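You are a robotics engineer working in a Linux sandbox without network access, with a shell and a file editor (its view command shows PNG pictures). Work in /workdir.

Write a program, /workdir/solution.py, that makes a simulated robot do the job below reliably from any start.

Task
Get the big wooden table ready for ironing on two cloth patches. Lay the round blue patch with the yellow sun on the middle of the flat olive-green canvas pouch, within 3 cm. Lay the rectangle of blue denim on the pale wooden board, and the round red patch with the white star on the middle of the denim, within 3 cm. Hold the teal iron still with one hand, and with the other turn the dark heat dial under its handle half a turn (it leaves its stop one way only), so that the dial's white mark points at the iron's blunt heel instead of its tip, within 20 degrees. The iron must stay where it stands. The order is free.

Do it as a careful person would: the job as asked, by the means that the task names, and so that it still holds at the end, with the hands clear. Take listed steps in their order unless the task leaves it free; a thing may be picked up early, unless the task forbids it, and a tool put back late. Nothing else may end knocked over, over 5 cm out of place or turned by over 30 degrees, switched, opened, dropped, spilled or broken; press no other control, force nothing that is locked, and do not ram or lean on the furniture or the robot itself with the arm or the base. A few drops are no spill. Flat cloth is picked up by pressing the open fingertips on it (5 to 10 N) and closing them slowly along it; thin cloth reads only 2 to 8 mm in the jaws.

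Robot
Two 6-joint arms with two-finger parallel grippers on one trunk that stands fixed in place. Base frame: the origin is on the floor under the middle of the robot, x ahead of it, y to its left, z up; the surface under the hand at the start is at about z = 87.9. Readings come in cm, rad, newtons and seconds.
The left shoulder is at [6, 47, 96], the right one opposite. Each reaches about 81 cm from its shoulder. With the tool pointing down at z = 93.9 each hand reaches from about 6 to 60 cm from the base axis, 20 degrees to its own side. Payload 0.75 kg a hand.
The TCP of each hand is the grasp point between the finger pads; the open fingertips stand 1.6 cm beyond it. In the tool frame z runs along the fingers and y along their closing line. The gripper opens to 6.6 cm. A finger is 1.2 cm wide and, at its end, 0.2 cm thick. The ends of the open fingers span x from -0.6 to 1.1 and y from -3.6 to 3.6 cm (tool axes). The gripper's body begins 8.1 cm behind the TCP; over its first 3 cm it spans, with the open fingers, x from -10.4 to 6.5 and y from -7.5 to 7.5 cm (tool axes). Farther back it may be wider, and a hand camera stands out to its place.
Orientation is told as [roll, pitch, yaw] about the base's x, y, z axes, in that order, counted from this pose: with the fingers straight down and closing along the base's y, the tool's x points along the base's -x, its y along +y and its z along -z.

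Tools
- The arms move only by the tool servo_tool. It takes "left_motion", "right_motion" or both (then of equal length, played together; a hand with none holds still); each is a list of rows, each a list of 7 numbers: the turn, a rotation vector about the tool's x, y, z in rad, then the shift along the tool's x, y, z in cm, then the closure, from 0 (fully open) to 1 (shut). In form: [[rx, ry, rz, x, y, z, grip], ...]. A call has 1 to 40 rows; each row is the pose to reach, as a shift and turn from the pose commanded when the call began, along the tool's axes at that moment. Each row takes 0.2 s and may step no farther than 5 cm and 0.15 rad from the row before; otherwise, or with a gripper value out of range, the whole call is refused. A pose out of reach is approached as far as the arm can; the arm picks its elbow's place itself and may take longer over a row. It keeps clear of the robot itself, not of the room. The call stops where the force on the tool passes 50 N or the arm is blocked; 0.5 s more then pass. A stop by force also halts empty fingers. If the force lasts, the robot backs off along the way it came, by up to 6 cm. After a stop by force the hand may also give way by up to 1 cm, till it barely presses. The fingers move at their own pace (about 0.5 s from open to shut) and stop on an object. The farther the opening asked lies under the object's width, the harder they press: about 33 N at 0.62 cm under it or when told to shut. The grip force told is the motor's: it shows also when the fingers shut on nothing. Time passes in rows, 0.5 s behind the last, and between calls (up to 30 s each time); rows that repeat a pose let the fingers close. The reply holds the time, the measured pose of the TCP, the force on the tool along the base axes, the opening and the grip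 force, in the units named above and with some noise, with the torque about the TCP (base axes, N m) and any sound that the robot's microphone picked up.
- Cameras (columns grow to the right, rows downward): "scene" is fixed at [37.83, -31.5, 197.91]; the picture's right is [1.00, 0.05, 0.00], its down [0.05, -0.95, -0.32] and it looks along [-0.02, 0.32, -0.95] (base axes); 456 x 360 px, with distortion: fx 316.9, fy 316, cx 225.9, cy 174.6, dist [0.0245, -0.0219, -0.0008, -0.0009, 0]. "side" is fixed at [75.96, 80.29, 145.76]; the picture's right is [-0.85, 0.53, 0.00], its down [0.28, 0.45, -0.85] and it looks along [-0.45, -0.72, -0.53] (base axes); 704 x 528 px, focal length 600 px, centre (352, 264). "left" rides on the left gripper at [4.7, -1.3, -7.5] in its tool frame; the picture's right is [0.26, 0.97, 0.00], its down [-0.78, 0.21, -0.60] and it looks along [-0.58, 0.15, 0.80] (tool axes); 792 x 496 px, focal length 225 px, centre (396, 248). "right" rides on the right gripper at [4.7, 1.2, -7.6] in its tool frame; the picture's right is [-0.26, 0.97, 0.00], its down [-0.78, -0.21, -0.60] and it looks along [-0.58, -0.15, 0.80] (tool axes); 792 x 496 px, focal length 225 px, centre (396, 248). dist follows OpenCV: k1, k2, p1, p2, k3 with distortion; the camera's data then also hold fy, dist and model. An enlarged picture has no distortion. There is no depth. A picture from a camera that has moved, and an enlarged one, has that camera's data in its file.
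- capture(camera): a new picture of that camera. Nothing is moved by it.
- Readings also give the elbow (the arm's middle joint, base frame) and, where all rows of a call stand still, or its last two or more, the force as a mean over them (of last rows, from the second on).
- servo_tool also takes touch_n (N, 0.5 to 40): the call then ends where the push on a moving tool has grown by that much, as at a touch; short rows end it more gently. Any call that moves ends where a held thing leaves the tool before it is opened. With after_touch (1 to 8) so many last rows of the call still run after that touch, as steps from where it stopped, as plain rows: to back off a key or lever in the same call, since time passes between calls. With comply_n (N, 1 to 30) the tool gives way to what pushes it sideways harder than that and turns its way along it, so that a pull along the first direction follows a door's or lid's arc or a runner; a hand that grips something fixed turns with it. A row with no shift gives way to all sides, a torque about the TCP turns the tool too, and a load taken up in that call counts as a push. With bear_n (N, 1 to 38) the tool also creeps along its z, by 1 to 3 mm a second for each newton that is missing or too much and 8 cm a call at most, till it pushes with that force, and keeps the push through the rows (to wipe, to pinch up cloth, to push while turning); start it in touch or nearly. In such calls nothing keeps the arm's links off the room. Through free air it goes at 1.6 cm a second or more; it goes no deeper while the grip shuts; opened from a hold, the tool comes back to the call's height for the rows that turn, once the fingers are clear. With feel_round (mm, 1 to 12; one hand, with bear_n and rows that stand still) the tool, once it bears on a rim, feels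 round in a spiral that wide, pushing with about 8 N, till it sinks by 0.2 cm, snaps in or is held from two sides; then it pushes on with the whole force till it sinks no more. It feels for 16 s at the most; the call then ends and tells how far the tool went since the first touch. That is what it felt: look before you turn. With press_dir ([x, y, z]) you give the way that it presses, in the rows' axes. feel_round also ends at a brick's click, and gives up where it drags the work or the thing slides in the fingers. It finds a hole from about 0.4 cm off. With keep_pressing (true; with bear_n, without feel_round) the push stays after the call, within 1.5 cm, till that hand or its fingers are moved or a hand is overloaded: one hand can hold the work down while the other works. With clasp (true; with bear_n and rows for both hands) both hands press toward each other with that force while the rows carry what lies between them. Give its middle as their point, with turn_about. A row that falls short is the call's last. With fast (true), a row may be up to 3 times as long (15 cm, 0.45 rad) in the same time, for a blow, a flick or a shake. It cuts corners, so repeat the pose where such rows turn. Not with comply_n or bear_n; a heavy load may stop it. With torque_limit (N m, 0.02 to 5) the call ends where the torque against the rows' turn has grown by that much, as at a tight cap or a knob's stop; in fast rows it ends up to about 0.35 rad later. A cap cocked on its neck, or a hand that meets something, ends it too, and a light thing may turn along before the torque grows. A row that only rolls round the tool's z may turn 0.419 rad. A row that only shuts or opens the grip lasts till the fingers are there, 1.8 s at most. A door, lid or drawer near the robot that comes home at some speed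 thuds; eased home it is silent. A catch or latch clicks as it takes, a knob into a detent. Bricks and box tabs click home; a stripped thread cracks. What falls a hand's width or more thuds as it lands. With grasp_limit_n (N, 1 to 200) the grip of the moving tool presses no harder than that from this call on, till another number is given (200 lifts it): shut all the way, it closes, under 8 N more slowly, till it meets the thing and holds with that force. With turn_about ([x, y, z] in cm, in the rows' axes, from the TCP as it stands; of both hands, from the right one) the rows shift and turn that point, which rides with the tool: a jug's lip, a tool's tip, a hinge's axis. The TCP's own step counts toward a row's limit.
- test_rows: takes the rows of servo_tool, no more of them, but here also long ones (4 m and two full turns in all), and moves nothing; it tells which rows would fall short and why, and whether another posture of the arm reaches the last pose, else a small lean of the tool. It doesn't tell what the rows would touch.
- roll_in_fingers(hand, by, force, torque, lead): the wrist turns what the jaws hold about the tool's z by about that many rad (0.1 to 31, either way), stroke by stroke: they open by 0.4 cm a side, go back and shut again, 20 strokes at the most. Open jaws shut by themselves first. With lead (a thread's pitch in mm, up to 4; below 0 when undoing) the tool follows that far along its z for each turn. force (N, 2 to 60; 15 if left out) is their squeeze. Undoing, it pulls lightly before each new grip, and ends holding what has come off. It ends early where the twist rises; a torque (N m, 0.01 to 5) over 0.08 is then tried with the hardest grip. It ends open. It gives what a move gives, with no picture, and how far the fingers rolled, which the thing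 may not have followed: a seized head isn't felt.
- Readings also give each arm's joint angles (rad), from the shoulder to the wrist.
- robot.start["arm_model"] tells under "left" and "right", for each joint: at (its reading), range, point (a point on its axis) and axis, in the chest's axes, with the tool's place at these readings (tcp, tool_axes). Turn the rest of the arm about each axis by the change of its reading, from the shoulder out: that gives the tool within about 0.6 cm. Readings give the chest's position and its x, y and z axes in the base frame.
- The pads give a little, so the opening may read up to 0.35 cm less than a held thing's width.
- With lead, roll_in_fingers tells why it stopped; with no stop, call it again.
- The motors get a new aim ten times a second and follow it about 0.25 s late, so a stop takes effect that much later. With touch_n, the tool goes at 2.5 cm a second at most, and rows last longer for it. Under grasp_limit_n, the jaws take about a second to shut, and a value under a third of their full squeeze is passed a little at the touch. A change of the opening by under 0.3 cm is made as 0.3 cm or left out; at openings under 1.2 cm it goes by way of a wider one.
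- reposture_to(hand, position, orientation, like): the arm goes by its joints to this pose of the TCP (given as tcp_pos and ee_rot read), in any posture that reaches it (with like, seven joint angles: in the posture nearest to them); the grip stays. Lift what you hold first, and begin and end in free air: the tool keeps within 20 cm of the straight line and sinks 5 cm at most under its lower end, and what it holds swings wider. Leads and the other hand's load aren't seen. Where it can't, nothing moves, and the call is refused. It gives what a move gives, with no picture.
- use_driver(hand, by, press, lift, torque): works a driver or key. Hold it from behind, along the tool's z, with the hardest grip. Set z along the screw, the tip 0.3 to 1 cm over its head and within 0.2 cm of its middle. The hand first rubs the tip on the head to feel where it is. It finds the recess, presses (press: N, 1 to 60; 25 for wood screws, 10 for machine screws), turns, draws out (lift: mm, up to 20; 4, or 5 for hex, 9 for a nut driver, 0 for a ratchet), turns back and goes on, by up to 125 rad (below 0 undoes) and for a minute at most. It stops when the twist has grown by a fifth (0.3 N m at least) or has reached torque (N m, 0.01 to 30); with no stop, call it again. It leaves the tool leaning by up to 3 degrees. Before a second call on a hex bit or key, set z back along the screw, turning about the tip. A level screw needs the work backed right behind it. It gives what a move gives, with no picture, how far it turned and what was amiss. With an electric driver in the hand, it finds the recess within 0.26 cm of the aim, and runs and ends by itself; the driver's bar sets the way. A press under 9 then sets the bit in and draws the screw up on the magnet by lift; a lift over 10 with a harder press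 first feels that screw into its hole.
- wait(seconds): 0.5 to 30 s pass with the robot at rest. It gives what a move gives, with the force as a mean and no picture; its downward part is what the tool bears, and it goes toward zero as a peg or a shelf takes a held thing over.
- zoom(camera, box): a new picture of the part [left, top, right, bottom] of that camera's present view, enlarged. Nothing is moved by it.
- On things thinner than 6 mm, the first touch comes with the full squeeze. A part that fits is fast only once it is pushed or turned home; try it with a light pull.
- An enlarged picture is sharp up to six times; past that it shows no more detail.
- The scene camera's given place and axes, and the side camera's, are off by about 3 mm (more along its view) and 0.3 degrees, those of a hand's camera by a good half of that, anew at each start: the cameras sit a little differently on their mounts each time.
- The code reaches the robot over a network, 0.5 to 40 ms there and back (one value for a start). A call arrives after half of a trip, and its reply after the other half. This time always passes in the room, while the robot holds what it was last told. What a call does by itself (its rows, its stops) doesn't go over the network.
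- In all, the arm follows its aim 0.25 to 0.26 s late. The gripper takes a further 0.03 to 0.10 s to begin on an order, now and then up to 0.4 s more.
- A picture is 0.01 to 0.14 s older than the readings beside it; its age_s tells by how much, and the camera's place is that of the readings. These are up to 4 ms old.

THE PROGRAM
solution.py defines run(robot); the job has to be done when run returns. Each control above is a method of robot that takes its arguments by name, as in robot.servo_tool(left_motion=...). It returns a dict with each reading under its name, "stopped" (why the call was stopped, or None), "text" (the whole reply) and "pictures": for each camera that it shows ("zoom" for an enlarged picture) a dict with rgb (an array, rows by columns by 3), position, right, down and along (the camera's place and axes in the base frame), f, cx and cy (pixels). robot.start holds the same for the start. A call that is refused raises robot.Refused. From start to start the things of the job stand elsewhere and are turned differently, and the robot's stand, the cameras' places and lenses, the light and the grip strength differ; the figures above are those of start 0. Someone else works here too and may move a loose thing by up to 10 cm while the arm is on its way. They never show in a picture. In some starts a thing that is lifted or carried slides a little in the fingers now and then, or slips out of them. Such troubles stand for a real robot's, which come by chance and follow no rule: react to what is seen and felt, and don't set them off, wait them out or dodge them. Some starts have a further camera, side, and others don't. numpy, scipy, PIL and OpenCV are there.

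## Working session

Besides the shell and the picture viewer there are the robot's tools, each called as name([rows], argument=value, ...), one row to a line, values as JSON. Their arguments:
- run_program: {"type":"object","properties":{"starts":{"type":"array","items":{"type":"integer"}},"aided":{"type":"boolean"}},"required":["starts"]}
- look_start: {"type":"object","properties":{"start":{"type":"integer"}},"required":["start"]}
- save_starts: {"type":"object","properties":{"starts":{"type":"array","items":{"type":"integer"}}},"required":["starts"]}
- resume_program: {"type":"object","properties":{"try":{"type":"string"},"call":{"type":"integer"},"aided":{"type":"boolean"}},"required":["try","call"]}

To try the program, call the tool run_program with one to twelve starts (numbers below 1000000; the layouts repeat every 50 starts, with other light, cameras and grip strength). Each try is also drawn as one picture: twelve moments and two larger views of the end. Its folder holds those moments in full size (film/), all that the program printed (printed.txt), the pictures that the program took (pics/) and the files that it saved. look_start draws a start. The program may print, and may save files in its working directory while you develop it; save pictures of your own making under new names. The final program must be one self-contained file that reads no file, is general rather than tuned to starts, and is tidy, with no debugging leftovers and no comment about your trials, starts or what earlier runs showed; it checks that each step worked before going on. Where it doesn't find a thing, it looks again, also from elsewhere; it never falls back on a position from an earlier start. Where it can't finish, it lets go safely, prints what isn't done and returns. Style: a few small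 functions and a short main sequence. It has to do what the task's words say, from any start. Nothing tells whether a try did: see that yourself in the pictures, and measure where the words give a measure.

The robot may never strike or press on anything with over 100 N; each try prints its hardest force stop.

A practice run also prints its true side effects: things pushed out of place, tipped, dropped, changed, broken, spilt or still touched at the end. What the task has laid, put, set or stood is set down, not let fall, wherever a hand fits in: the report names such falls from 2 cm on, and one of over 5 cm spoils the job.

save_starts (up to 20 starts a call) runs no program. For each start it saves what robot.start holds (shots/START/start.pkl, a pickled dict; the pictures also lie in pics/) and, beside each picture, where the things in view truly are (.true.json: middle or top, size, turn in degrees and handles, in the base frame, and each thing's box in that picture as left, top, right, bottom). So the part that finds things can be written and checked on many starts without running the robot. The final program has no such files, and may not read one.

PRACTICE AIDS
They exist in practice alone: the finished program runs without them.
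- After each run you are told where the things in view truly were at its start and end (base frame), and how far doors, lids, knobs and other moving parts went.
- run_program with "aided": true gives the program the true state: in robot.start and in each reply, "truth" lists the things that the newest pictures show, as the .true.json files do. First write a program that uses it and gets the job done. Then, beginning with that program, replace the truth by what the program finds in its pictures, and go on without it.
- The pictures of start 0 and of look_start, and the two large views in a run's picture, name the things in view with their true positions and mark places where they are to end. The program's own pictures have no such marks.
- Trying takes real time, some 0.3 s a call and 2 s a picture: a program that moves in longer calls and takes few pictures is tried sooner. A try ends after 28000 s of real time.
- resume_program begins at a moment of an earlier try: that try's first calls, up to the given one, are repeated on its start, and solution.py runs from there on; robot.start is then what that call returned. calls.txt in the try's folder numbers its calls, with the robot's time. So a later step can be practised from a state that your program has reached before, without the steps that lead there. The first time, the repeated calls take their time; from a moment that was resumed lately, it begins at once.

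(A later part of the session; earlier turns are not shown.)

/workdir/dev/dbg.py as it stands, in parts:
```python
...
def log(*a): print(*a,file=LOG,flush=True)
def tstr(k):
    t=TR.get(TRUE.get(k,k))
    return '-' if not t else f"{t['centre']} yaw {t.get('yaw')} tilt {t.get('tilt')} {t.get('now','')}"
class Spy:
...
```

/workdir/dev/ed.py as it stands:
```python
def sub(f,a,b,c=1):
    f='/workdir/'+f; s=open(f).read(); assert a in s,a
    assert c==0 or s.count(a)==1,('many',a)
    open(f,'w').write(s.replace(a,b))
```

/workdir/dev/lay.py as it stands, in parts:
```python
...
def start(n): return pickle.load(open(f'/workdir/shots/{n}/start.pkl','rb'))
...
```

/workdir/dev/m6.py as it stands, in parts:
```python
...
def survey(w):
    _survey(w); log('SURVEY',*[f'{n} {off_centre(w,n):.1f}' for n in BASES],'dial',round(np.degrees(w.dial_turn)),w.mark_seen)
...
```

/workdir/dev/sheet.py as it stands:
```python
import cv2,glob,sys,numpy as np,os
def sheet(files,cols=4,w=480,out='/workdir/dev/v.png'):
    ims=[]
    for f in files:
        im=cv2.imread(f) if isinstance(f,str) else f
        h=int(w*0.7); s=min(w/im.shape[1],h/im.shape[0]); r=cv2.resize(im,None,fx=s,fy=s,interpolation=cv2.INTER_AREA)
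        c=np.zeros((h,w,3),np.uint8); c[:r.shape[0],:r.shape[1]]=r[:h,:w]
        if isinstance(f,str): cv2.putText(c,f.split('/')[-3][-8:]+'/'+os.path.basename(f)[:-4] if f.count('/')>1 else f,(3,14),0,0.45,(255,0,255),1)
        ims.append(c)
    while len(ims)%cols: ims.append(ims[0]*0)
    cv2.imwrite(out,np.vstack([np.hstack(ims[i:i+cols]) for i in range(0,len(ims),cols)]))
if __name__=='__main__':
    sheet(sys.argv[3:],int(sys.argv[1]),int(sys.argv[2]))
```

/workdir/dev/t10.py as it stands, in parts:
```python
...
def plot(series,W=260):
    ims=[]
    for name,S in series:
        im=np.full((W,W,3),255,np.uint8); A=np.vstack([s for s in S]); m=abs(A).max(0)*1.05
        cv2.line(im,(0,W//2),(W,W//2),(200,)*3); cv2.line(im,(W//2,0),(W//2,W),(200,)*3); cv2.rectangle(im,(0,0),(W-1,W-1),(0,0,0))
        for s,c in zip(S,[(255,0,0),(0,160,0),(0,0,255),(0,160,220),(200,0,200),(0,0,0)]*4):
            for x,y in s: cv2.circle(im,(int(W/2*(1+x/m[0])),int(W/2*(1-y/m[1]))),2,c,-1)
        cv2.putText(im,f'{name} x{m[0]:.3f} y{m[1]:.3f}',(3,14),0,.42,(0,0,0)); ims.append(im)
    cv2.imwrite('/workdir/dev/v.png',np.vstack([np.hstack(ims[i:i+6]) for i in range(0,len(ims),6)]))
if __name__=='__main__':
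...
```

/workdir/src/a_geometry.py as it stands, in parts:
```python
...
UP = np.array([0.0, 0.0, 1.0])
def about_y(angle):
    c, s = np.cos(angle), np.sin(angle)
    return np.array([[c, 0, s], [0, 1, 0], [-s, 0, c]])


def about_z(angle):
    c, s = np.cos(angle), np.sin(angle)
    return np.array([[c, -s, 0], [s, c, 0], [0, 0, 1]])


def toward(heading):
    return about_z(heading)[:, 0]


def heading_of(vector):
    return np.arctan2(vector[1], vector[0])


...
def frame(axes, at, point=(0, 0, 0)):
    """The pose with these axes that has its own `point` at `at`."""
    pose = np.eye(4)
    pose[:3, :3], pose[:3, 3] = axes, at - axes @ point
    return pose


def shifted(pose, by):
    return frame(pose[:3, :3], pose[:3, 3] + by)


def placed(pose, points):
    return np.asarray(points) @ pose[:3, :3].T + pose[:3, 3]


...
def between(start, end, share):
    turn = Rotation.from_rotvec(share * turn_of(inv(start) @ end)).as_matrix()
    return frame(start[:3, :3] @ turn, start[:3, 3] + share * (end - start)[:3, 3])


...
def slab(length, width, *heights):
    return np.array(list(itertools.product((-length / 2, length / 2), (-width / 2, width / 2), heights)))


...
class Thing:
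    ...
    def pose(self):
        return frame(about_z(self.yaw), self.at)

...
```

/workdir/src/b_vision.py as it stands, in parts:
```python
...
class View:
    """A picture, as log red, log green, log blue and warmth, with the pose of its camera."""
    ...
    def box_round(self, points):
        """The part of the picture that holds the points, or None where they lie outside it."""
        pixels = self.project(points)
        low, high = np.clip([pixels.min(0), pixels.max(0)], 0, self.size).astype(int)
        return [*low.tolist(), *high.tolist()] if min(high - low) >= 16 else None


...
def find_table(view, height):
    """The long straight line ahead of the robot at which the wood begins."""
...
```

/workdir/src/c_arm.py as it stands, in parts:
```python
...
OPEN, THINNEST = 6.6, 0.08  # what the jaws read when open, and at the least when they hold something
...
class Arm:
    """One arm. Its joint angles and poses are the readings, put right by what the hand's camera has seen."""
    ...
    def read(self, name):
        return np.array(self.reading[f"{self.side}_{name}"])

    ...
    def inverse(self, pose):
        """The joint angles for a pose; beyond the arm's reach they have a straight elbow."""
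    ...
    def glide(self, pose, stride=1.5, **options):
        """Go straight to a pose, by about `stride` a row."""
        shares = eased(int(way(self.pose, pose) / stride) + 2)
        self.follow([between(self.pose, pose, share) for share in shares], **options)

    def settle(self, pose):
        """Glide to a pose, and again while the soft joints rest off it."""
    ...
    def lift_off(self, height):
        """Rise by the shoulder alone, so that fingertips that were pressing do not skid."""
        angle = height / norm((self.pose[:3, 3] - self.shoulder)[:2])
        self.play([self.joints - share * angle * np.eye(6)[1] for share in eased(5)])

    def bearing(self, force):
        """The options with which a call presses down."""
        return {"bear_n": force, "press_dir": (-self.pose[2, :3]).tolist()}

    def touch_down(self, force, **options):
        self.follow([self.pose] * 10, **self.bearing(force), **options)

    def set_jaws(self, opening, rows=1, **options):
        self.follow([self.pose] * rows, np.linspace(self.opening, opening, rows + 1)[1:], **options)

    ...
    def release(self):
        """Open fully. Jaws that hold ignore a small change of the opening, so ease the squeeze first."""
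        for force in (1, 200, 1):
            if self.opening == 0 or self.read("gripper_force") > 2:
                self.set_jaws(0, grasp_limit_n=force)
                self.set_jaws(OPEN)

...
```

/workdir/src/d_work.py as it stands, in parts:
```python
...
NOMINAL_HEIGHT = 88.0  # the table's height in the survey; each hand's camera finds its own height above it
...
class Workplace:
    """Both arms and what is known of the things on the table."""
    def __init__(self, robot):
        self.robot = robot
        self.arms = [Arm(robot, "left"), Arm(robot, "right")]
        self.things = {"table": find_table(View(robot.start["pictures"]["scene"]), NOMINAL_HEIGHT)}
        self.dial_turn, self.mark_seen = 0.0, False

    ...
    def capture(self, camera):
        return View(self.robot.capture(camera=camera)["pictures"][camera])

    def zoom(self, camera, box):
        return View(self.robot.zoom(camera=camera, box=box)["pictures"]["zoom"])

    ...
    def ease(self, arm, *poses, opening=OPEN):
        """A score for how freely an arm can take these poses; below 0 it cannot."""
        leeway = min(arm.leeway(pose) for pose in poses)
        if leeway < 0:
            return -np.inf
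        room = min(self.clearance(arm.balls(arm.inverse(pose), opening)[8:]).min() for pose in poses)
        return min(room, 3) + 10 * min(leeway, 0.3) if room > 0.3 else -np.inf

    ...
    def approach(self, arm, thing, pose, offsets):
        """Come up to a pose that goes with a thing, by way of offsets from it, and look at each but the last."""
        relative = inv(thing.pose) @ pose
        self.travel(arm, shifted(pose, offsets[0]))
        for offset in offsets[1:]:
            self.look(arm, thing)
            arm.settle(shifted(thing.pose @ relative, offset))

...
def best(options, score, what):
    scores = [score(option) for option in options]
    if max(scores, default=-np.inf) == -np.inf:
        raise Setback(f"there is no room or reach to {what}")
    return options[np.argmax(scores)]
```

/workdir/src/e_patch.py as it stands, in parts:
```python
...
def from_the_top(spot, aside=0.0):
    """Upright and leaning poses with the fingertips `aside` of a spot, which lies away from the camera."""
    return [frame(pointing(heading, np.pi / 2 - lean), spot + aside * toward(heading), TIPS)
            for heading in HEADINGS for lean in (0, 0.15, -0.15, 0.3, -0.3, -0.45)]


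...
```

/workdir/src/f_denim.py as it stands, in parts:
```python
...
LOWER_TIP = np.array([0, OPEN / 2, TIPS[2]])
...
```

View /workdir/runs/026_start16/film.png

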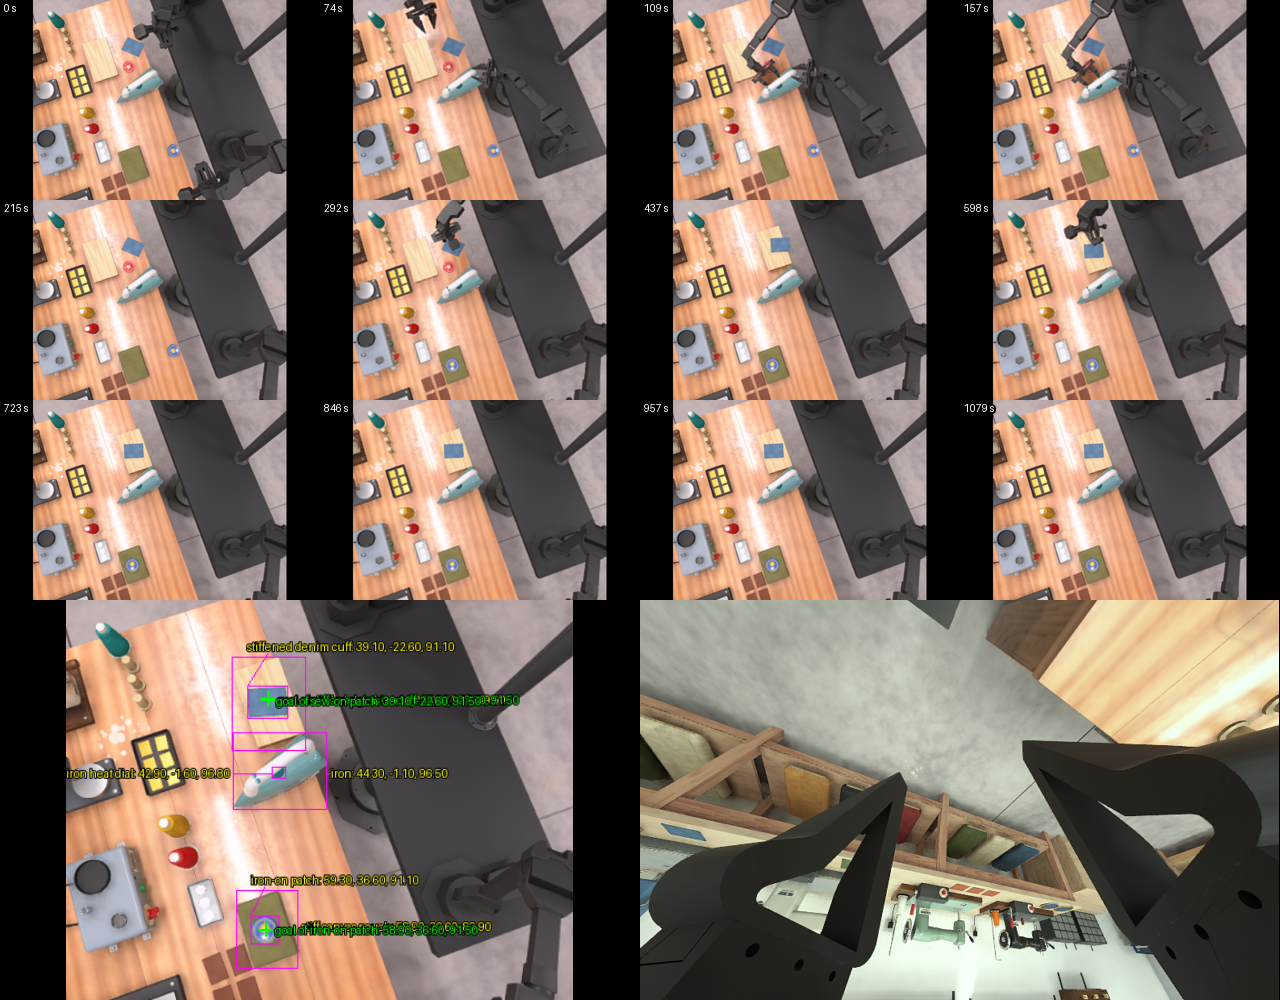

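```bash
cd /workdir && dev/lg 026_start16 | grep -e "^16[89] " -e "^17[012] "; dev/lg 026_start3 | awk '/SURVEY/{c++} c>=4&&c<=5' | cut -c1-150 | head -60
```

```text
169 337.1 r play 3 [1.3 1. 0.9 1. ] [54.61,-25.68,97.2] gap 0.18 32.7  err [-0. 0.1 0.1] [ 0 -2 2 -8 -7 -3]
170 340.0 r play 12 [ 0. -0. 0. 0.] [54.61,-25.88,96.82] gap 6.6 0.0 
171 341.1 r play 3 [-0. 1.5 0.4 0. ] [54.17,-25.78,95.7] gap 6.6 0.1  err [0. 0.1 0.2] [ 1 -1 -2 -4 0 -3]
172 342.1 r play 2 [0.2 0.2 0.1 0. ] [54.01,-25.87,95.36] gap 6.6 0.1  err [-0.1 -0. -0.1] [ 1 0 1 11 2 2]
SURVEY denim 14.6 blue patch 0.1 red patch 14.0 dial 176 True
245 455.8 r play 1 [ 0. -0. 0. 0.8] [21.96,-65.89,115.11] gap 1.52 0.0 
246 464.9 r play 40 [ 7.6 34.8 16.7 0.8] [43.76,-38.37,97.95] gap 1.52 0.0 
247 467.6 r play 11 [-5.3 -1.8 2.3 0.8] [43.17,-32.88,95.3] gap 1.52 0.1  err [-0.2 -0.5 -0.6] [ 0 2 18 -21 -5 0]
 look 89 [ 0.5 -0.1 0.4] [-0.3 -0. -0.5] denim m0.95 s0.86 at [ 42.4 -31.9] 2 d0.3 true [42.2,-32.6,87.2] yaw -89.0 |tab 0.9 0.2 |iro 0.6 0.3 |pou 0.2
249 470.1 r play 6 [-1.1 -0.1 4.7 0.8] [42.55,-32.18,90.56] gap 1.52 0.0  err [0. 0.3 0. ] [ 1 1 -4 10 0 -2]
250 471.1 r play 2 [ 0.4 0.2 -0.5 0.8] [42.62,-32.48,90.5] gap 1.52 0.2  err [ 0. -0. -0.1] [ 1 1 0 -5 -1 -2]
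 look 90 [ 0. -0. 0.] [-0.1 0. -0.1] denim m0.96 s0.79 at [ 42.5 -31.8] 2 d0.1 true [42.2,-32.6,87.2] yaw -89.0 |tab 0.9 0.2 |iro 0.7 0.2 |pou 0.2 0.6
252 473.0 r play 3 [-0.2 0. 2. 0.8] [42.56,-32.49,89.13] gap 1.52 0.1  err [-0.1 -0.1 0.1] [-4 -3 1 7 2 0]
253 475.5 r play 10 [ 0. -0. -0. 0.8] [42.54,-32.56,88.96] gap 1.52 0.2 
 look 91 [-0.1 -0.1 0. ] [ 0.2 0.1 -0. ] denim m0.98 s0.76 at [ 42.5 -31.9] 1 d0.1 true [42.2,-32.6,87.2] yaw -89.0 |tab 1.0 0.2 |iro 0.6 0.1 |pou 0.1
255 478.8 r play 10 [-6.6 -0.3 -0.2 0.8] [38.96,-28.54,88.92] gap 1.52 0.3  err [ 0.9 -0.7 0. ] [-19 8 -13 -20 1 1]
 look 92 [-0. 0. -0.1] [-0.2 0.2 -0.1] denim m1.00 s0.72 at [ 39. -28.1] 3 d0.3 true [38.8,-28.9,87.2] yaw -87.0 |tab 0.6 0.1 |pou 0.2 0.7 |boa 0.9 0.
257 480.7 r play 3 [-1.4 0. -0.1 0.8] [37.97,-27.52,88.91] gap 1.52 0.1  err [0. 0. 0.] [ 0 0 -2 0 1 0]
 look 93 [0.1 0.2 0.2] [-1.3 0.2 1. ] denim m0.94 s0.75 at [ 38.1 -27.1] 4 d0.1 true [37.8,-27.9,87.2] yaw -87.0 |tab 0.6 0.1 |pou 0.3 0.8 |red 1.0 0.
259 483.0 r play 5 [ 0.4 -0.7 -7.3 0.8] [37.66,-26.48,95.14] gap 1.52 0.1  err [-0.9 0.6 0.1] [ 21 -12 12 13 2 6]
 look 94 [-0. -0.1 -0.2] [ 1.5 -0.1 -0.8] denim m0.99 s0.78 at [ 37.8 -26.8] 3 d0.5 true [37.6,-27.7,87.2] yaw -87.0 |tab 0.5 0.2 |iro 0.6 0.7 |pou 0.
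261 484.6 r play 1 [-0. 0. 0. 0.] [37.65,-26.48,95.18] gap 6.56 0.0 
262 493.5 r play 40 [-4.4 7.1 0.5 0. ] [29.74,-28.37,93.48] gap 6.56 0.0 
263 498.4 r play 22 [-1.7 0.9 -2.6 0. ] [27.18,-26.36,94.43] gap 6.56 0.0  err [0.1 0.2 0.4] [ 10 4 -7 -13 21 4]
 look 95 [-0.4 -0.4 -0.1] [-0.4 1.2 1.1] denim m0.91 s0.57 at [ 37.8 -26.8] 3 d0.1 true [37.6,-27.7,87.2] yaw -87.0 |tab 0.3 0.9 |iro 0.6 0.8 |pou 0.5
265 501.3 r play 9 [0.3 5.2 6. 0. ] [29.43,-26.41,87.24] gap 6.56 0.0  err [ 0.1 -0.1 -0. ] [ -1 4 4 -12 4 13]
 look 96 [-0. -0.2 -0. ] [0.2 0.4 0.2] denim m0.91 s0.53 at [ 37.9 -26.9] 3 d0.1 true [37.6,-27.7,87.2] yaw -87.0 |tab 0.2 0.9 |iro 0.5 0.7 |pou 0.5 0
267 503.8 r play 7 [-0.5 -3.4 4.3 0. ] [34.72,-26.21,87.34] gap 6.56 0.1  err [0.1 0.1 0. ] [-1 0 -5 6 -2 -1]
268 505.7 r play 7 [ 0.2 -5.4 -3.6 0. ] [34.77,-26.4,93.03] gap 6.56 0.2  err [ 0. -0. -0.1] [-1 1 -3 9 0 0]
269 509.8 r play 8 [-0. 0. -0. 0.8] [34.79,-26.39,93.18] gap 1.2 0.1 
270 510.7 r play 1 [-0. 0. -0. 1.] [34.83,-26.35,93.23] gap 0.2 27.0 
271 512.0 r play 4 [ 0.1 -3. -1.9 1. ] [34.84,-26.49,96.52] gap 0.2 27.2  err [-0. -0.1 -0.3] [-1 3 5 -3 -6 5]
272 515.4 r play 14 [ 3.2 -9.5 16.3 1. ] [53.47,-29.49,96.28] gap 0.2 26.9  err [-0.2 -0.1 -0.3] [ -3 -3 7 11 -11 3]
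 look 97 [-0. 0.6 -0.3] [-1.1 0.4 -0.3] board m0.98 s0.28 at [ 57.2 -30.6] 85 d0.1 true [56.9,-31.6,88.1] yaw -96.0 |red 1.0 0.3
274 517.1 r play 2 [0.4 1.1 0.8 1. ] [53.74,-29.74,95.52] gap 0.2 27.0  err [-0. 0.2 0.1] [ 2 0 -7 18 4 -27]
275 520.7 r play 12 [-0. -0. -0. 0.] [53.72,-29.75,95.49] gap 6.6 0.1 
276 521.8 r play 3 [-0.2 1.4 0.2 0. ] [53.25,-29.61,94.37] gap 6.6 0.0  err [0. 0. 0.2] [ 0 -2 0 -8 1 4]
277 525.1 r play 14 [ 0.4 1. -1.7 0. ] [50.88,-29.54,93.87] gap 6.6 0.0  err [-0.1 -0. -0. ] [ 0 -3 6 -2 -3 4]
278 526.7 r play 5 [ 0.2 -3.7 -5.3 0. ] [50.99,-29.7,98.92] gap 6.6 0.1  err [0.1 0. 0.1] [-3 1 -6 9 3 -9] err [-0.4 -0.6 -0.6] [-76 7 16 56 -9 -55]
290 549.5 l play 40 [ 3.5 -39.5 2.1 0. ] [47.09,33.26,113.63] gap 6.6 0.0 
291 553.2 l play 16 [ 3.4 -11.4 4.1 0. ] [44.88,21.53,109.94] gap 6.6 0.0  err [ 0.1 0. -1.1] [ -4 -22 83 18 -43 2]
 look 107 [ 0.1 0.2 -0. ] [-0.1 -0.1 0.1] table m0.95 s0.58 at [39.2 -0. ] -6 d0.1 true - |iro 0.6 0.5 |pou 0.9 0.7 |red 0.2 0.4 |blu 1.0 0.9 err [-0.
SURVEY denim 3.9 blue patch 0.0 red patch 14.6 dial 176 True
296 567.8 r play 1 [0. 0. 0. 0.8] [21.03,-65.49,115.29] gap 1.56 0.1 
297 577.0 r play 40 [ 2.1 43.3 15.8 0.8] [53.43,-37.28,99.83] gap 1.56 0.1 
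298 579.5 r play 10 [-6.1 1.3 2.5 0.8] [53.96,-31.2,96.79] gap 1.56 0.1  err [ 0. -0.1 -1.1] [ 10 22 -2 -30 4 8]
 look 109 [ 0.2 -0.5 0.4] [-0.6 -0.4 -1.6] denim m0.96 s0.79 at [ 53.3 -29.9] 170 d0.1 true [53.1,-30.8,89.2] yaw -100.0 |tab 1.0 0.2 |iro 0.7 0.2 |po
300 581.9 r play 6 [-0.7 0.8 4. 0.8] [53.29,-30.6,92.16] gap 1.56 0.0  err [-0.3 0. -0.4] [ 0 -1 16 4 -7 -1]
301 582.8 r play 2 [ 0.1 -0.6 -0.2 0.8] [53.7,-30.76,92.82] gap 1.56 0.0  err [ 0.1 -0.2 0.3] [-1 -1 -8 -6 10 -3]
302 583.7 r play 2 [-0.4 0.4 0.8 0.8] [53.6,-30.56,92.28] gap 1.56 0.1  err [-0. 0. -0.2] [-1 0 5 6 -7 1]
 look 110 [-0.1 0. -0.1] [-0.1 -0.1 -0.1] denim m1.00 s0.70 at [ 53.3 -29.9] 170 d0.0 true [53.1,-30.8,89.2] yaw -100.0 |tab 1.0 0.2 |iro 0.7 0.1 |pou
304 585.7 r play 3 [ 0.1 -0.1 1.3 0.8] [53.62,-30.57,91.17] gap 1.56 0.0  err [-0.1 0.1 0.1] [ 1 -2 2 3 -1 -1]
305 588.2 r play 10 [ 0. 0. -0. 0.8] [53.67,-30.63,90.93] gap 1.56 0.7 
 look 111 [-0.1 -0.1 0. ] [ 0.3 -0. -0.1] denim m1.00 s0.65 at [ 53.3 -29.9] 170 d0.0 true [53.1,-30.8,89.2] yaw -100.0 |tab 0.8 0.2 |iro 0.4 0.1 |pou
307 594.2 r play 23 [-9.9 14.5 -0.8 0.8] [39.8,-21.22,90.94] gap 1.48 0.1 heard=thud err [ 0.7 -0.4 -0.1] [-12 10 -13 -10 4 0]
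 look 112 [-0. -0.2 0.1] [-0.1 0.3 0.1] denim m0.99 s0.52 at [ 39.4 -20.8] 170 d0.2 true [39.3,-21.5,89.2] yaw -101.0 |tab 0.4 0.8 |iro 0.6 0.2 |pou 0
309 596.0 r play 3 [-0.6 0.6 -0. 0.8] [39.1,-20.66,90.93] gap 1.48 0.1  err [-0.1 0. 0.1] [ 1 -2 1 0 0 0]
 look 113 [-0.1 0. -0.1] [ 0.1 0.4 -0.2] denim m0.98 s0.52 at [ 38.6 -20.2] 169 d0.1 true [38.6,-21.0,89.2] yaw -101.0 |tab 0.4 0.8 |iro 0.5 0.2 |pou 
311 598.2 r play 5 [ 0. -0.5 -7.5 0.8] [38.77,-20.15,97.08] gap 1.56 0.0  err [-0.6 0.3 -0. ] [10 -6 8 8 0 2]
 look 114 [ 0.3 -0.3 0.1] [-0. -1.1 0.7] denim m0.99 s0.76 at [ 38.9 -20.5] 170 d0.4 true [38.5,-20.9,89.2] yaw -101.0 |tab 0.7 0.7 |iro 0.7 0.4 |pou 
313 600.1 r play 1 [-0. -0. 0. 0.] [38.78,-20.16,97.09] gap 6.6 0.1 
314 608.9 r play 40 [-2.4 9.9 -2.4 0. ] [28.56,-17.93,98.54] gap 6.6 0.0 
315 610.2 r play 4 [0.2 2.5 1.6 0. ] [28.57,-17.79,96.22] gap 6.6 0.1  err [-0.1 0. 0.2] [ 8 8 -4 -8 22 9]
 look 115 [ 0. 0.1 -0.3] [-0.1 -0.1 0.7] denim m1.00 s0.59 at [ 39.4 -20.3] 170 d0.6 true [38.5,-20.9,89.2] yaw -101.0 |tab 0.3 0.8 |iro 0.8 0.8 |pou 
```

```bash
cd /workdir && python3 - <<'E'
import sys; sys.path.insert(0,'/workdir/dev')
from ed import sub
sub('src/d_work.py','find_table(View(robot.start["pictures"]["scene"]), NOMINAL_HEIGHT)','find_table(self.capture("scene"), NOMINAL_HEIGHT)')
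E
cat > dev/m7.py <<'E'
def run(robot):
    robot=Spy(robot); a=Arm(robot,'right'); V=View(robot.capture(camera='side')['pictures']['side'])
    def shot(k):
        box=V.box_round(a.read('tcp_pos')+(3,0,-3)+slab(12,12,-3,3))
        cv2.imwrite(f's{k}.jpg',robot.zoom(camera='side',box=box)['pictures']['zoom']['rgb'][...,::-1]); log(tstr('denim'),placed(a.pose,LOWER_TIP))
    shot(0); h=heading_of(a.pose[:3,2]); a.opening=0; dip=-np.arcsin(a.pose[2,2]); log(h,dip)
    a.set_jaws(OPEN,rows=12); shot(1)
    a.settle(shifted(a.pose,np.array([-.47,.14,-1.12]))); shot(2)
    p0=a.pose; tip=placed(p0,LOWER_TIP); p1=frame(about_z(h)@about_y(.4)@about_z(-h)@p0[:3,:3],tip-4*toward(h)+.1*UP,LOWER_TIP)
    for k in range(4): a.glide(between(p0,p1,(k+1)/4),stride=.6); shot(3+k)
    a.glide(shifted(a.pose,5*UP)); shot(7)
E
dev/mk m7
```

```text
1157 solution.py
```

resume_program(try="026_start3", call=274, aided=true)

```text
start 3: the program ran to its end; ended at 530 s after 17 calls; force stops 0; side effects: none; picture: runs/028_start3/film.png
truly, at the start (base frame, cm): iron-on patch middle [46.1, 27.6, 87.2], turned -58.0 degrees; stiff canvas pouch middle [59.3, 35.0, 88.1], turned -91.0 degrees; stiffened denim cuff middle [42.2, -32.6, 87.2], turned -89.0 degrees; sanded sign board middle [56.9, -31.6, 88.1], turned -96.0 degrees; sew-on patch middle [44.7, -18.6, 87.2], turned -105.0 degrees; iron middle [53.6, 2.8, 94.6], turned -145.0 degrees; iron heat dial middle [52.4, 2.0, 95.0], turned to 0.0 degrees (shut 0.0, open 270.0)
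truly, at the end (base frame, cm): iron-on patch middle [59.3, 34.6, 89.2], turned 36.0 degrees; stiff canvas pouch middle [59.3, 35.0, 88.1], turned -91.0 degrees; stiffened denim cuff middle [52.6, -30.3, 89.2], turned -103.0 degrees; sanded sign board middle [56.9, -31.6, 88.1], turned -96.0 degrees; sew-on patch middle [44.7, -18.6, 87.2], turned -105.0 degrees; iron middle [53.4, 3.4, 94.6], turned -144.0 degrees; iron heat dial middle [52.2, 2.5, 95.0], turned to 180.2 degrees (shut 0.0, open 270.0); brass tag middle [69.7, -30.2, 87.6], turned -99.0 degrees; brass tag middle [70.3, -25.0, 87.6], turned -92.0 degrees; brass tag middle [70.8, -19.8, 87.6], turned -94.0 degrees; brass tag tray middle [72.6, -25.3, 87.8], turned -96.0 degrees; yarn core middle [69.7, -43.1, 89.6], turned -96.0 degrees; brass tag middle [74.5, -30.7, 87.6], turned -96.0 degrees; brass tag middle [75.0, -25.5, 87.6], turned -95.0 degrees; yarn core middle [69.1, -49.0, 89.6], turned -96.0 degrees; brass tag middle [75.6, -20.4, 87.6], turned -94.0 degrees
truly, parts that move: iron heat dial turns from 0 (shut) to 270 (open) degrees: 0 at the start, 0 to 180.5 on the way, 180.2 at the end
```

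```bash
cd /workdir && grep -v play runs/028_start3/log.txt | grep -v err; python3 dev/sheet.py 4 440 runs/028_start3/s?.jpg
```

```text
[57.5, -31.9, 92.5] yaw -103.0 tilt 35  [ 53.26 -29.56  91.89]
-0.2343466552031339 0.5826538492809312
[56.7, -31.7, 91.0] yaw -102.0 tilt 19  [ 53.32 -29.66  91.9 ]
[56.4, -31.7, 90.4] yaw -102.0 tilt 12  [ 52.72 -29.52  90.76]
[56.1, -31.5, 90.3] yaw -103.0 tilt 11  [ 51.8  -29.1   90.75]
[55.2, -31.4, 90.3] yaw -101.0 tilt 11  [ 50.81 -29.29  90.73]
[54.1, -30.9, 90.3] yaw -102.0 tilt 11  [ 49.69 -28.83  90.69]
[53.3, -30.6, 90.5] yaw -103.0 tilt 13  [ 48.81 -28.51  90.89]
[52.6, -30.3, 89.2] yaw -103.0 tilt 0  [ 48.79 -28.53  95.94]
```

View /workdir/dev/v.png

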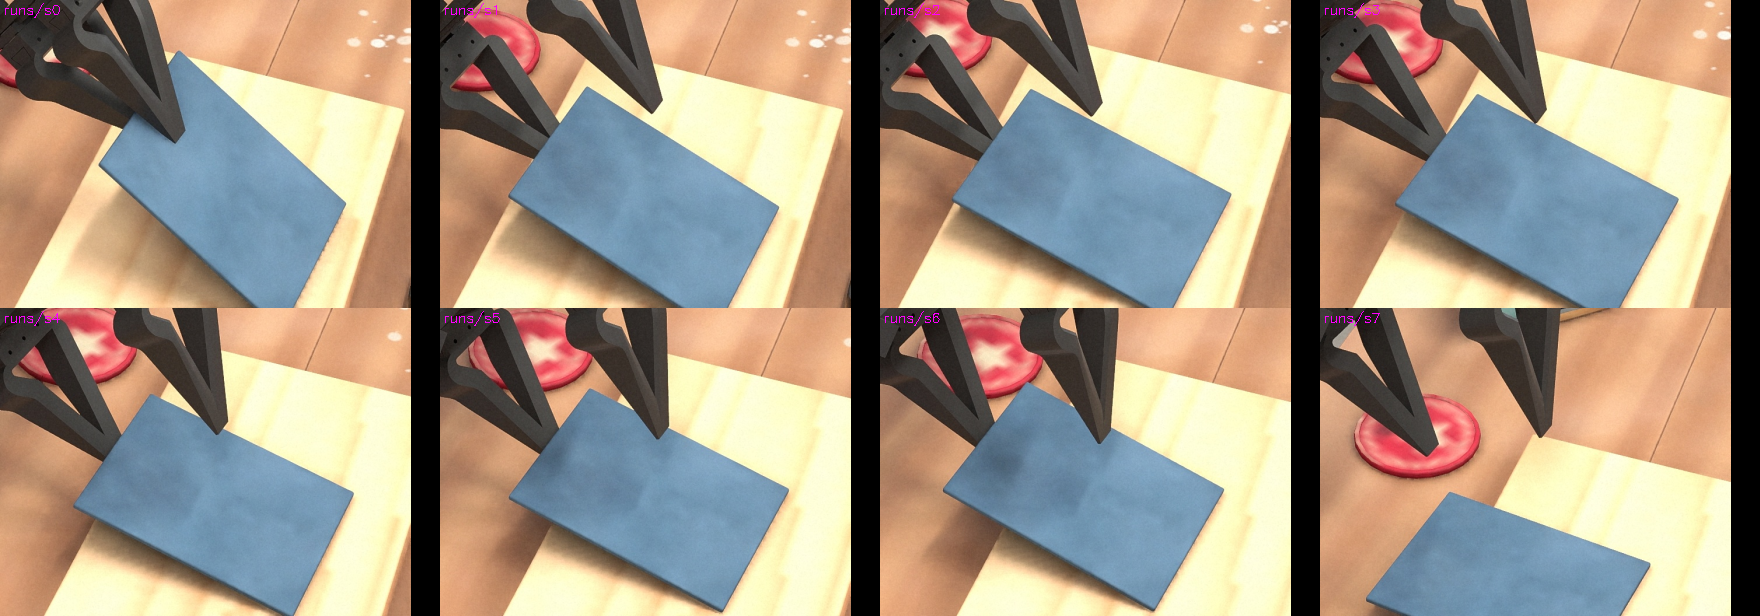

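```bash
cd /workdir && cat > dev/m7.py <<'E'
def run(robot):
    robot=Spy(robot); a=Arm(robot,'right'); V=View(robot.capture(camera='side')['pictures']['side']); K=[0]
    def shot(s=''):
        box=V.box_round(a.read('tcp_pos')+(3,0,-3)+slab(12,12,-3,3)); K[0]+=1
        cv2.imwrite(f's{K[0]:02d}.jpg',robot.zoom(camera='side',box=box)['pictures']['zoom']['rgb'][...,::-1]); print(s,tstr('denim'),placed(a.pose,LOWER_TIP))
    h=heading_of(a.pose[:3,2]); a.opening=0
    a.set_jaws(OPEN,rows=12)
    a.settle(shifted(a.pose,-.5*toward(h)-1.4*UP)); shot('low')
    p0=a.pose; tip=placed(p0,LOWER_TIP)
    def P(d,back,up=0): return frame(about_z(h)@about_y(d-.6)@about_z(-h)@p0[:3,:3],tip-back*toward(h)+up*UP,LOWER_TIP)
    for d,b in ((.9,.2),(1.1,.4),(1.25,.6),(1.4,.8),(1.4,1.6),(1.4,2.4)): a.glide(P(d,b),stride=.6); shot((d,b))
    a.glide(shifted(a.pose,5*UP)); shot('up')
E
dev/mk m7
```

```text
1158 solution.py
```

resume_program(try="026_start3", call=274, aided=true)

```text
start 3: the program ran to its end; ended at 535 s after 19 calls; force stops 0; side effects: none; picture: runs/029_start3/film.png
truly, at the start (base frame, cm): iron-on patch middle [46.1, 27.6, 87.2], turned -58.0 degrees; stiff canvas pouch middle [59.3, 35.0, 88.1], turned -91.0 degrees; stiffened denim cuff middle [42.2, -32.6, 87.2], turned -89.0 degrees; sanded sign board middle [56.9, -31.6, 88.1], turned -96.0 degrees; sew-on patch middle [44.7, -18.6, 87.2], turned -105.0 degrees; iron middle [53.6, 2.8, 94.6], turned -145.0 degrees; iron heat dial middle [52.4, 2.0, 95.0], turned to 0.0 degrees (shut 0.0, open 270.0)
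truly, at the end (base frame, cm): iron-on patch middle [59.3, 34.6, 89.2], turned 36.0 degrees; stiff canvas pouch middle [59.3, 35.0, 88.1], turned -91.0 degrees; stiffened denim cuff middle [55.0, -31.0, 89.2], turned -104.0 degrees; sanded sign board middle [56.9, -31.6, 88.1], turned -96.0 degrees; sew-on patch middle [44.7, -18.6, 87.2], turned -105.0 degrees; iron middle [53.4, 3.4, 94.6], turned -144.0 degrees; iron heat dial middle [52.2, 2.5, 95.0], turned to 180.2 degrees (shut 0.0, open 270.0); brass tag middle [69.7, -30.2, 87.6], turned -99.0 degrees; brass tag middle [70.3, -25.0, 87.6], turned -92.0 degrees; brass tag tray middle [72.6, -25.3, 87.8], turned -96.0 degrees; brass tag middle [70.8, -19.8, 87.6], turned -94.0 degrees; yarn core middle [69.7, -43.1, 89.6], turned -96.0 degrees; brass tag middle [74.5, -30.7, 87.6], turned -96.0 degrees; brass tag middle [75.0, -25.5, 87.6], turned -95.0 degrees; yarn core middle [69.1, -49.0, 89.6], turned -96.0 degrees; brass tag middle [75.6, -20.4, 87.6], turned -94.0 degrees
truly, parts that move: iron heat dial turns from 0 (shut) to 270 (open) degrees: 0 at the start, 0 to 180.2 on the way, 180.2 at the end
low [56.5, -31.8, 90.2] yaw -102.0 tilt 10  [ 52.68 -29.57  90.39]
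(0.9, 0.2) [56.6, -31.6, 90.3] yaw -104.0 tilt 11  [ 52.43 -29.5   90.3 ]
(1.1, 0.4) [56.8, -31.6, 90.3] yaw -105.0 tilt 12  [ 52.38 -29.47  90.4 ]
(1.25, 0.6) [56.6, -31.6, 90.3] yaw -105.0 tilt 12  [ 52.   -29.48  90.42]
(1.4, 0.8) [56.7, -31.4, 90.4] yaw -106.0 tilt 12  [ 51.96 -29.2   90.33]
(1.4, 1.6) [56.0, -31.3, 90.5] yaw -105.0 tilt 13  [ 51.28 -29.25  90.58]
(1.4, 2.4) [55.1, -31.1, 90.4] yaw -103.0 tilt 12  [ 50.24 -29.24  90.39]
up [55.0, -31.0, 89.2] yaw -104.0 tilt 0  [ 50.2  -28.95  95.34]
```

resume_program(try="026_start16", call=169, aided=true)

```text
start 16: the program ran to its end; ended at 356 s after 20 calls; force stops 0; side effects: none; picture: runs/030_start16/film.png
truly, at the start (base frame, cm): iron-on patch middle [36.3, 37.1, 89.1], turned -103.0 degrees; stiff canvas pouch middle [58.9, 36.6, 89.9], turned 90.0 degrees; stiffened denim cuff middle [38.6, -25.9, 89.1], turned -133.0 degrees; sanded sign board middle [58.5, -24.3, 89.9], turned -90.0 degrees; sew-on patch middle [44.5, -15.4, 89.1], turned -90.0 degrees; iron middle [44.3, -1.1, 96.5], turned -165.0 degrees; iron heat dial middle [42.8, -1.6, 96.8], turned to 0.0 degrees (shut 0.0, open 270.0)
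truly, at the end (base frame, cm): iron-on patch middle [59.3, 36.6, 91.1], turned 163.0 degrees; stiff canvas pouch middle [58.9, 36.6, 89.9], turned 90.0 degrees; stiffened denim cuff middle [56.5, -25.3, 91.1], turned -98.0 degrees; sanded sign board middle [58.5, -24.3, 89.9], turned -90.0 degrees; sew-on patch middle [44.5, -15.4, 89.1], turned -90.0 degrees; iron middle [44.3, -1.1, 96.5], turned -162.0 degrees; iron heat dial middle [42.9, -1.6, 96.8], turned to 180.2 degrees (shut 0.0, open 270.0); brass tag middle [71.1, -21.4, 89.4], turned -93.0 degrees; yarn core middle [72.6, -34.2, 91.4], turned -90.0 degrees; brass tag middle [71.1, -16.2, 89.4], turned -86.0 degrees; brass tag tray middle [73.5, -16.2, 89.7], turned -90.0 degrees; brass tag middle [75.9, -21.4, 89.4], turned -89.0 degrees; yarn core middle [72.6, -40.2, 91.4], turned -90.0 degrees; brass tag middle [71.0, -11.0, 89.4], turned -88.0 degrees; brass tag middle [75.9, -16.2, 89.4], turned -89.0 degrees; brass tag middle [75.8, -11.0, 89.4], turned -88.0 degrees
truly, parts that move: iron heat dial turns from 0 (shut) to 270 (open) degrees: 0 at the start, 0 to 180.5 on the way, 180.2 at the end
low [58.4, -24.5, 92.0] yaw -101.0 tilt 9  [ 53.5  -26.13  91.76]
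(0.9, 0.2) [58.5, -24.7, 92.1] yaw -99.0 tilt 11  [ 53.33 -25.97  92.06]
(1.1, 0.4) [58.5, -24.9, 92.0] yaw -97.0 tilt 10  [ 53.18 -26.21  91.85]
(1.25, 0.6) [58.4, -24.9, 92.0] yaw -97.0 tilt 10  [ 53.02 -26.01  91.8 ]
(1.4, 0.8) [58.3, -25.0, 92.0] yaw -96.0 tilt 9  [ 52.71 -26.18  91.71]
(1.4, 1.6) [57.4, -25.2, 91.9] yaw -97.0 tilt 8  [ 51.79 -26.21  91.53]
(1.4, 2.4) [56.8, -25.3, 92.0] yaw -97.0 tilt 10  [ 51.15 -26.23  91.82]
up [56.5, -25.3, 91.1] yaw -98.0 tilt 0  [ 51.11 -26.12  96.91]
```

```bash
cd /workdir && python3 dev/sheet.py 3 560 runs/029_start3/s0[147].jpg runs/030_start16/s0[147].jpg
```

```text
(no output)
```

View /workdir/dev/v.png

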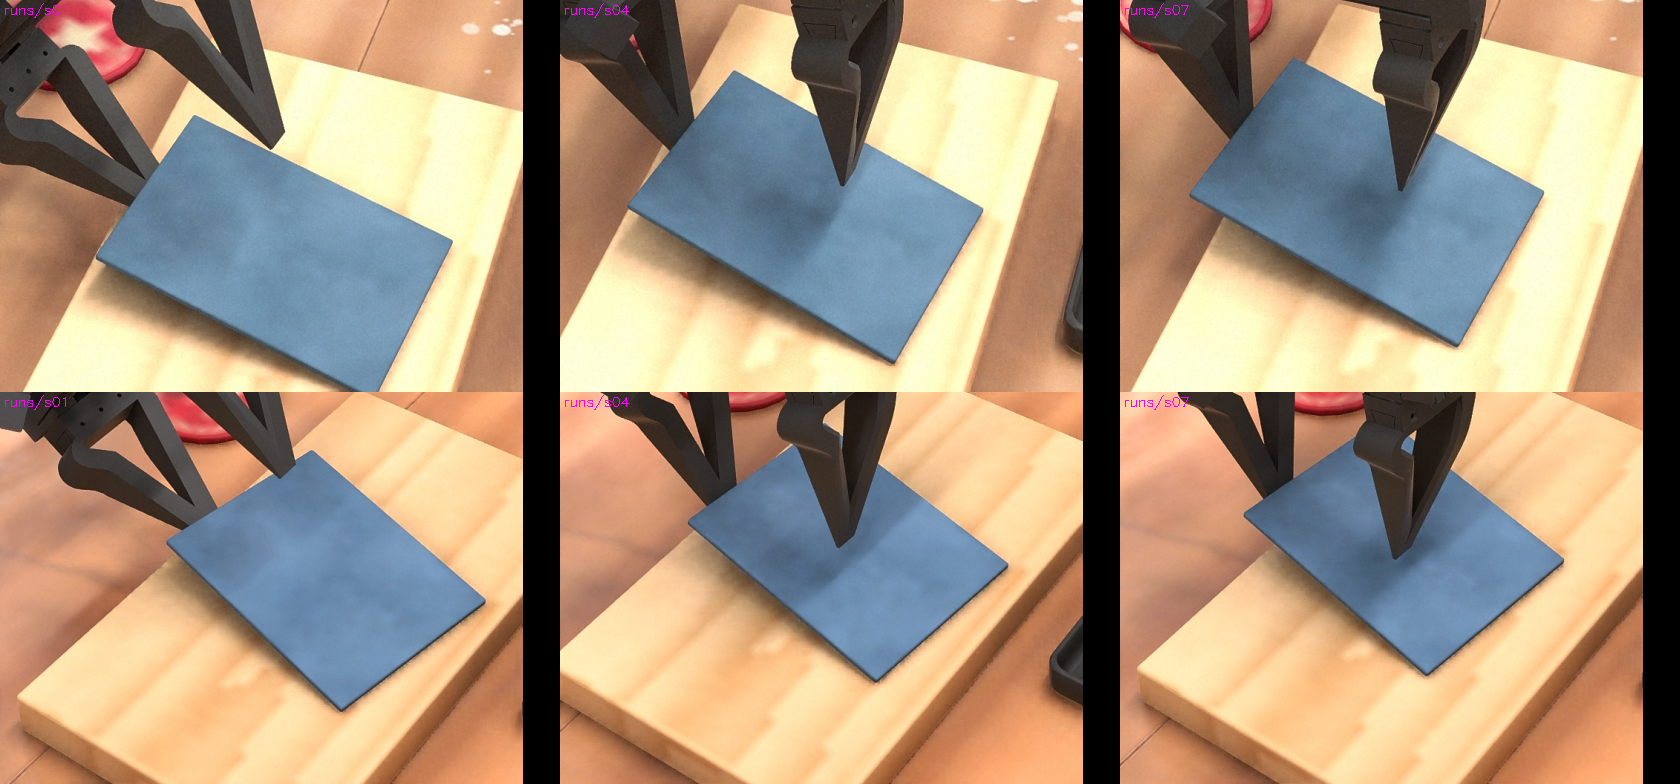

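```bash
cd /workdir && cat > dev/m7.py <<'E'
def run(robot):
    robot=Spy(robot); work=Workplace(robot); a=work.arms[1]; V=work.capture('side'); K=[0]
    def shot(s=''):
        box=V.box_round(a.read('tcp_pos')+slab(9,9,-3,2)); K[0]+=1
        cv2.imwrite(f'h{K[0]:02d}.jpg',robot.zoom(camera='right',box=[200,30,600,310])['pictures']['zoom']['rgb'][...,::-1])
        cv2.imwrite(f's{K[0]:02d}.jpg',robot.zoom(camera='side',box=box)['pictures']['zoom']['rgb'][...,::-1]); print(s,tstr('red patch'),a.pose[:3,3],a.read('finger_gap'),a.read('gripper_force'))
    work.survey(); patch=work['red patch']
    sc=lambda pose: work.ease(a,pose,shifted(pose,7*UP))-15*abs(pose[2,0])-.2*abs(a.inverse(pose)[5])
    a.set_jaws(5.6)
    work.approach(a,patch,best(from_the_top(patch.top),sc,''),(7*UP,2*UP,.5*UP))
    a.touch_down(5); shot('down')
    a.set_jaws(2.8,rows=10,**a.bearing(5)); shot('half')
    a.set_jaws(0,grasp_limit_n=12); shot('shut')
    del work.things['red patch']
    a.lift_off(3.5); shot('lifted')
    base=work['denim']
    work.approach(a,base,best(from_the_top(base.top),sc,''),(2.3*UP,.8*UP)); shot('over')
    a.touch_down(2); shot('down')
    a.release(); shot('open')
    a.lift_off(5); shot('off')
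E
dev/mk m7
```

```text
1166 solution.py
```

resume_program(try="026_start27", call=257, aided=true)

```text
start 27: the program ran to its end; ended at 491 s after 44 calls; force stops 0; side effects: none; picture: runs/031_start27/film.png
truly, at the start (base frame, cm): iron-on patch middle [29.9, 29.0, 88.1], turned 58.0 degrees; stiff canvas pouch middle [45.0, 38.3, 89.0], turned 110.0 degrees; stiffened denim cuff middle [39.8, -39.6, 88.1], turned -89.0 degrees; sanded sign board middle [54.6, -40.0, 89.0], turned -84.0 degrees; sew-on patch middle [49.5, -20.0, 88.1], turned -88.0 degrees; iron middle [43.3, 4.1, 95.5], turned 33.0 degrees; iron heat dial middle [44.5, 5.0, 95.9], turned to 0.0 degrees (shut 0.0, open 270.0); leather label middle [55.4, 47.8, 88.1], turned -83.0 degrees; leather label middle [54.4, 56.2, 88.1], turned -84.0 degrees; leather label middle [56.4, 39.4, 88.1], turned -82.0 degrees; leather label middle [61.9, 48.5, 88.1], turned -84.0 degrees; leather label middle [60.9, 57.0, 88.1], turned -81.0 degrees
truly, at the end (base frame, cm): iron-on patch middle [44.9, 38.4, 90.1], turned 87.0 degrees; stiff canvas pouch middle [45.0, 38.3, 89.0], turned 110.0 degrees; stiffened denim cuff middle [54.3, -36.7, 90.1], turned -82.0 degrees; sanded sign board middle [54.6, -40.0, 89.0], turned -84.0 degrees; sew-on patch middle [50.0, -20.4, 88.1], turned -87.0 degrees; iron middle [42.9, 4.4, 95.5], turned 32.0 degrees; iron heat dial middle [44.2, 5.2, 95.9], turned to 180.0 degrees (shut 0.0, open 270.0); yarn core middle [69.0, -35.7, 90.5], turned -83.0 degrees; yarn core middle [69.6, -41.7, 90.5], turned -83.0 degrees; yarn core middle [70.3, -47.6, 90.5], turned -83.0 degrees; brass tag middle [66.1, -23.1, 88.5],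 turned -87.0 degrees; thread cone middle [73.1, -54.3, 93.7], turned -134.0 degrees; brass tag middle [70.9, -22.6, 88.5], turned -83.0 degrees; brass tag middle [65.5, -18.0, 88.5], turned -80.0 degrees; brass tag tray middle [67.9, -17.7, 88.7], turned -83.0 degrees; brass tag middle [70.3, -17.4, 88.5], turned -82.0 degrees
truly, parts that move: iron heat dial turns from 0 (shut) to 270 (open) degrees: 0 at the start, 0 to 201.4 on the way, 180 at the end
down [49.5, -20.0, 88.1] yaw -88.0 tilt 0  [ 49.85 -21.33  89.74] 5.6 0.0
half [49.7, -20.2, 88.1] yaw -87.0 tilt 0  [ 49.52 -20.88  89.8 ] 3.0 6.4
shut [50.0, -20.4, 88.1] yaw -87.0 tilt 0  [ 49.54 -20.94  89.74] 0.0 25.6
lifted [50.0, -20.4, 88.1] yaw -87.0 tilt 0  [ 49.94 -21.21  92.63] 0.0 25.3
over [50.0, -20.4, 88.1] yaw -87.0 tilt 0  [ 55.44 -40.14  92.61] 0.0 25.5
down [50.0, -20.4, 88.1] yaw -87.0 tilt 0  [ 55.79 -39.99  92.11] 0.0 26.0
open [50.0, -20.4, 88.1] yaw -87.0 tilt 0  [ 55.89 -40.29  92.15] 6.58 0.0
off [50.0, -20.4, 88.1] yaw -87.0 tilt 0  [ 55.86 -39.93  96.79] 6.61 0.0
```

```bash
cd /workdir && python3 dev/sheet.py 4 400 runs/031_start27/s0?.jpg runs/031_start27/h0[2478].jpg
```

```text
(no output)
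```

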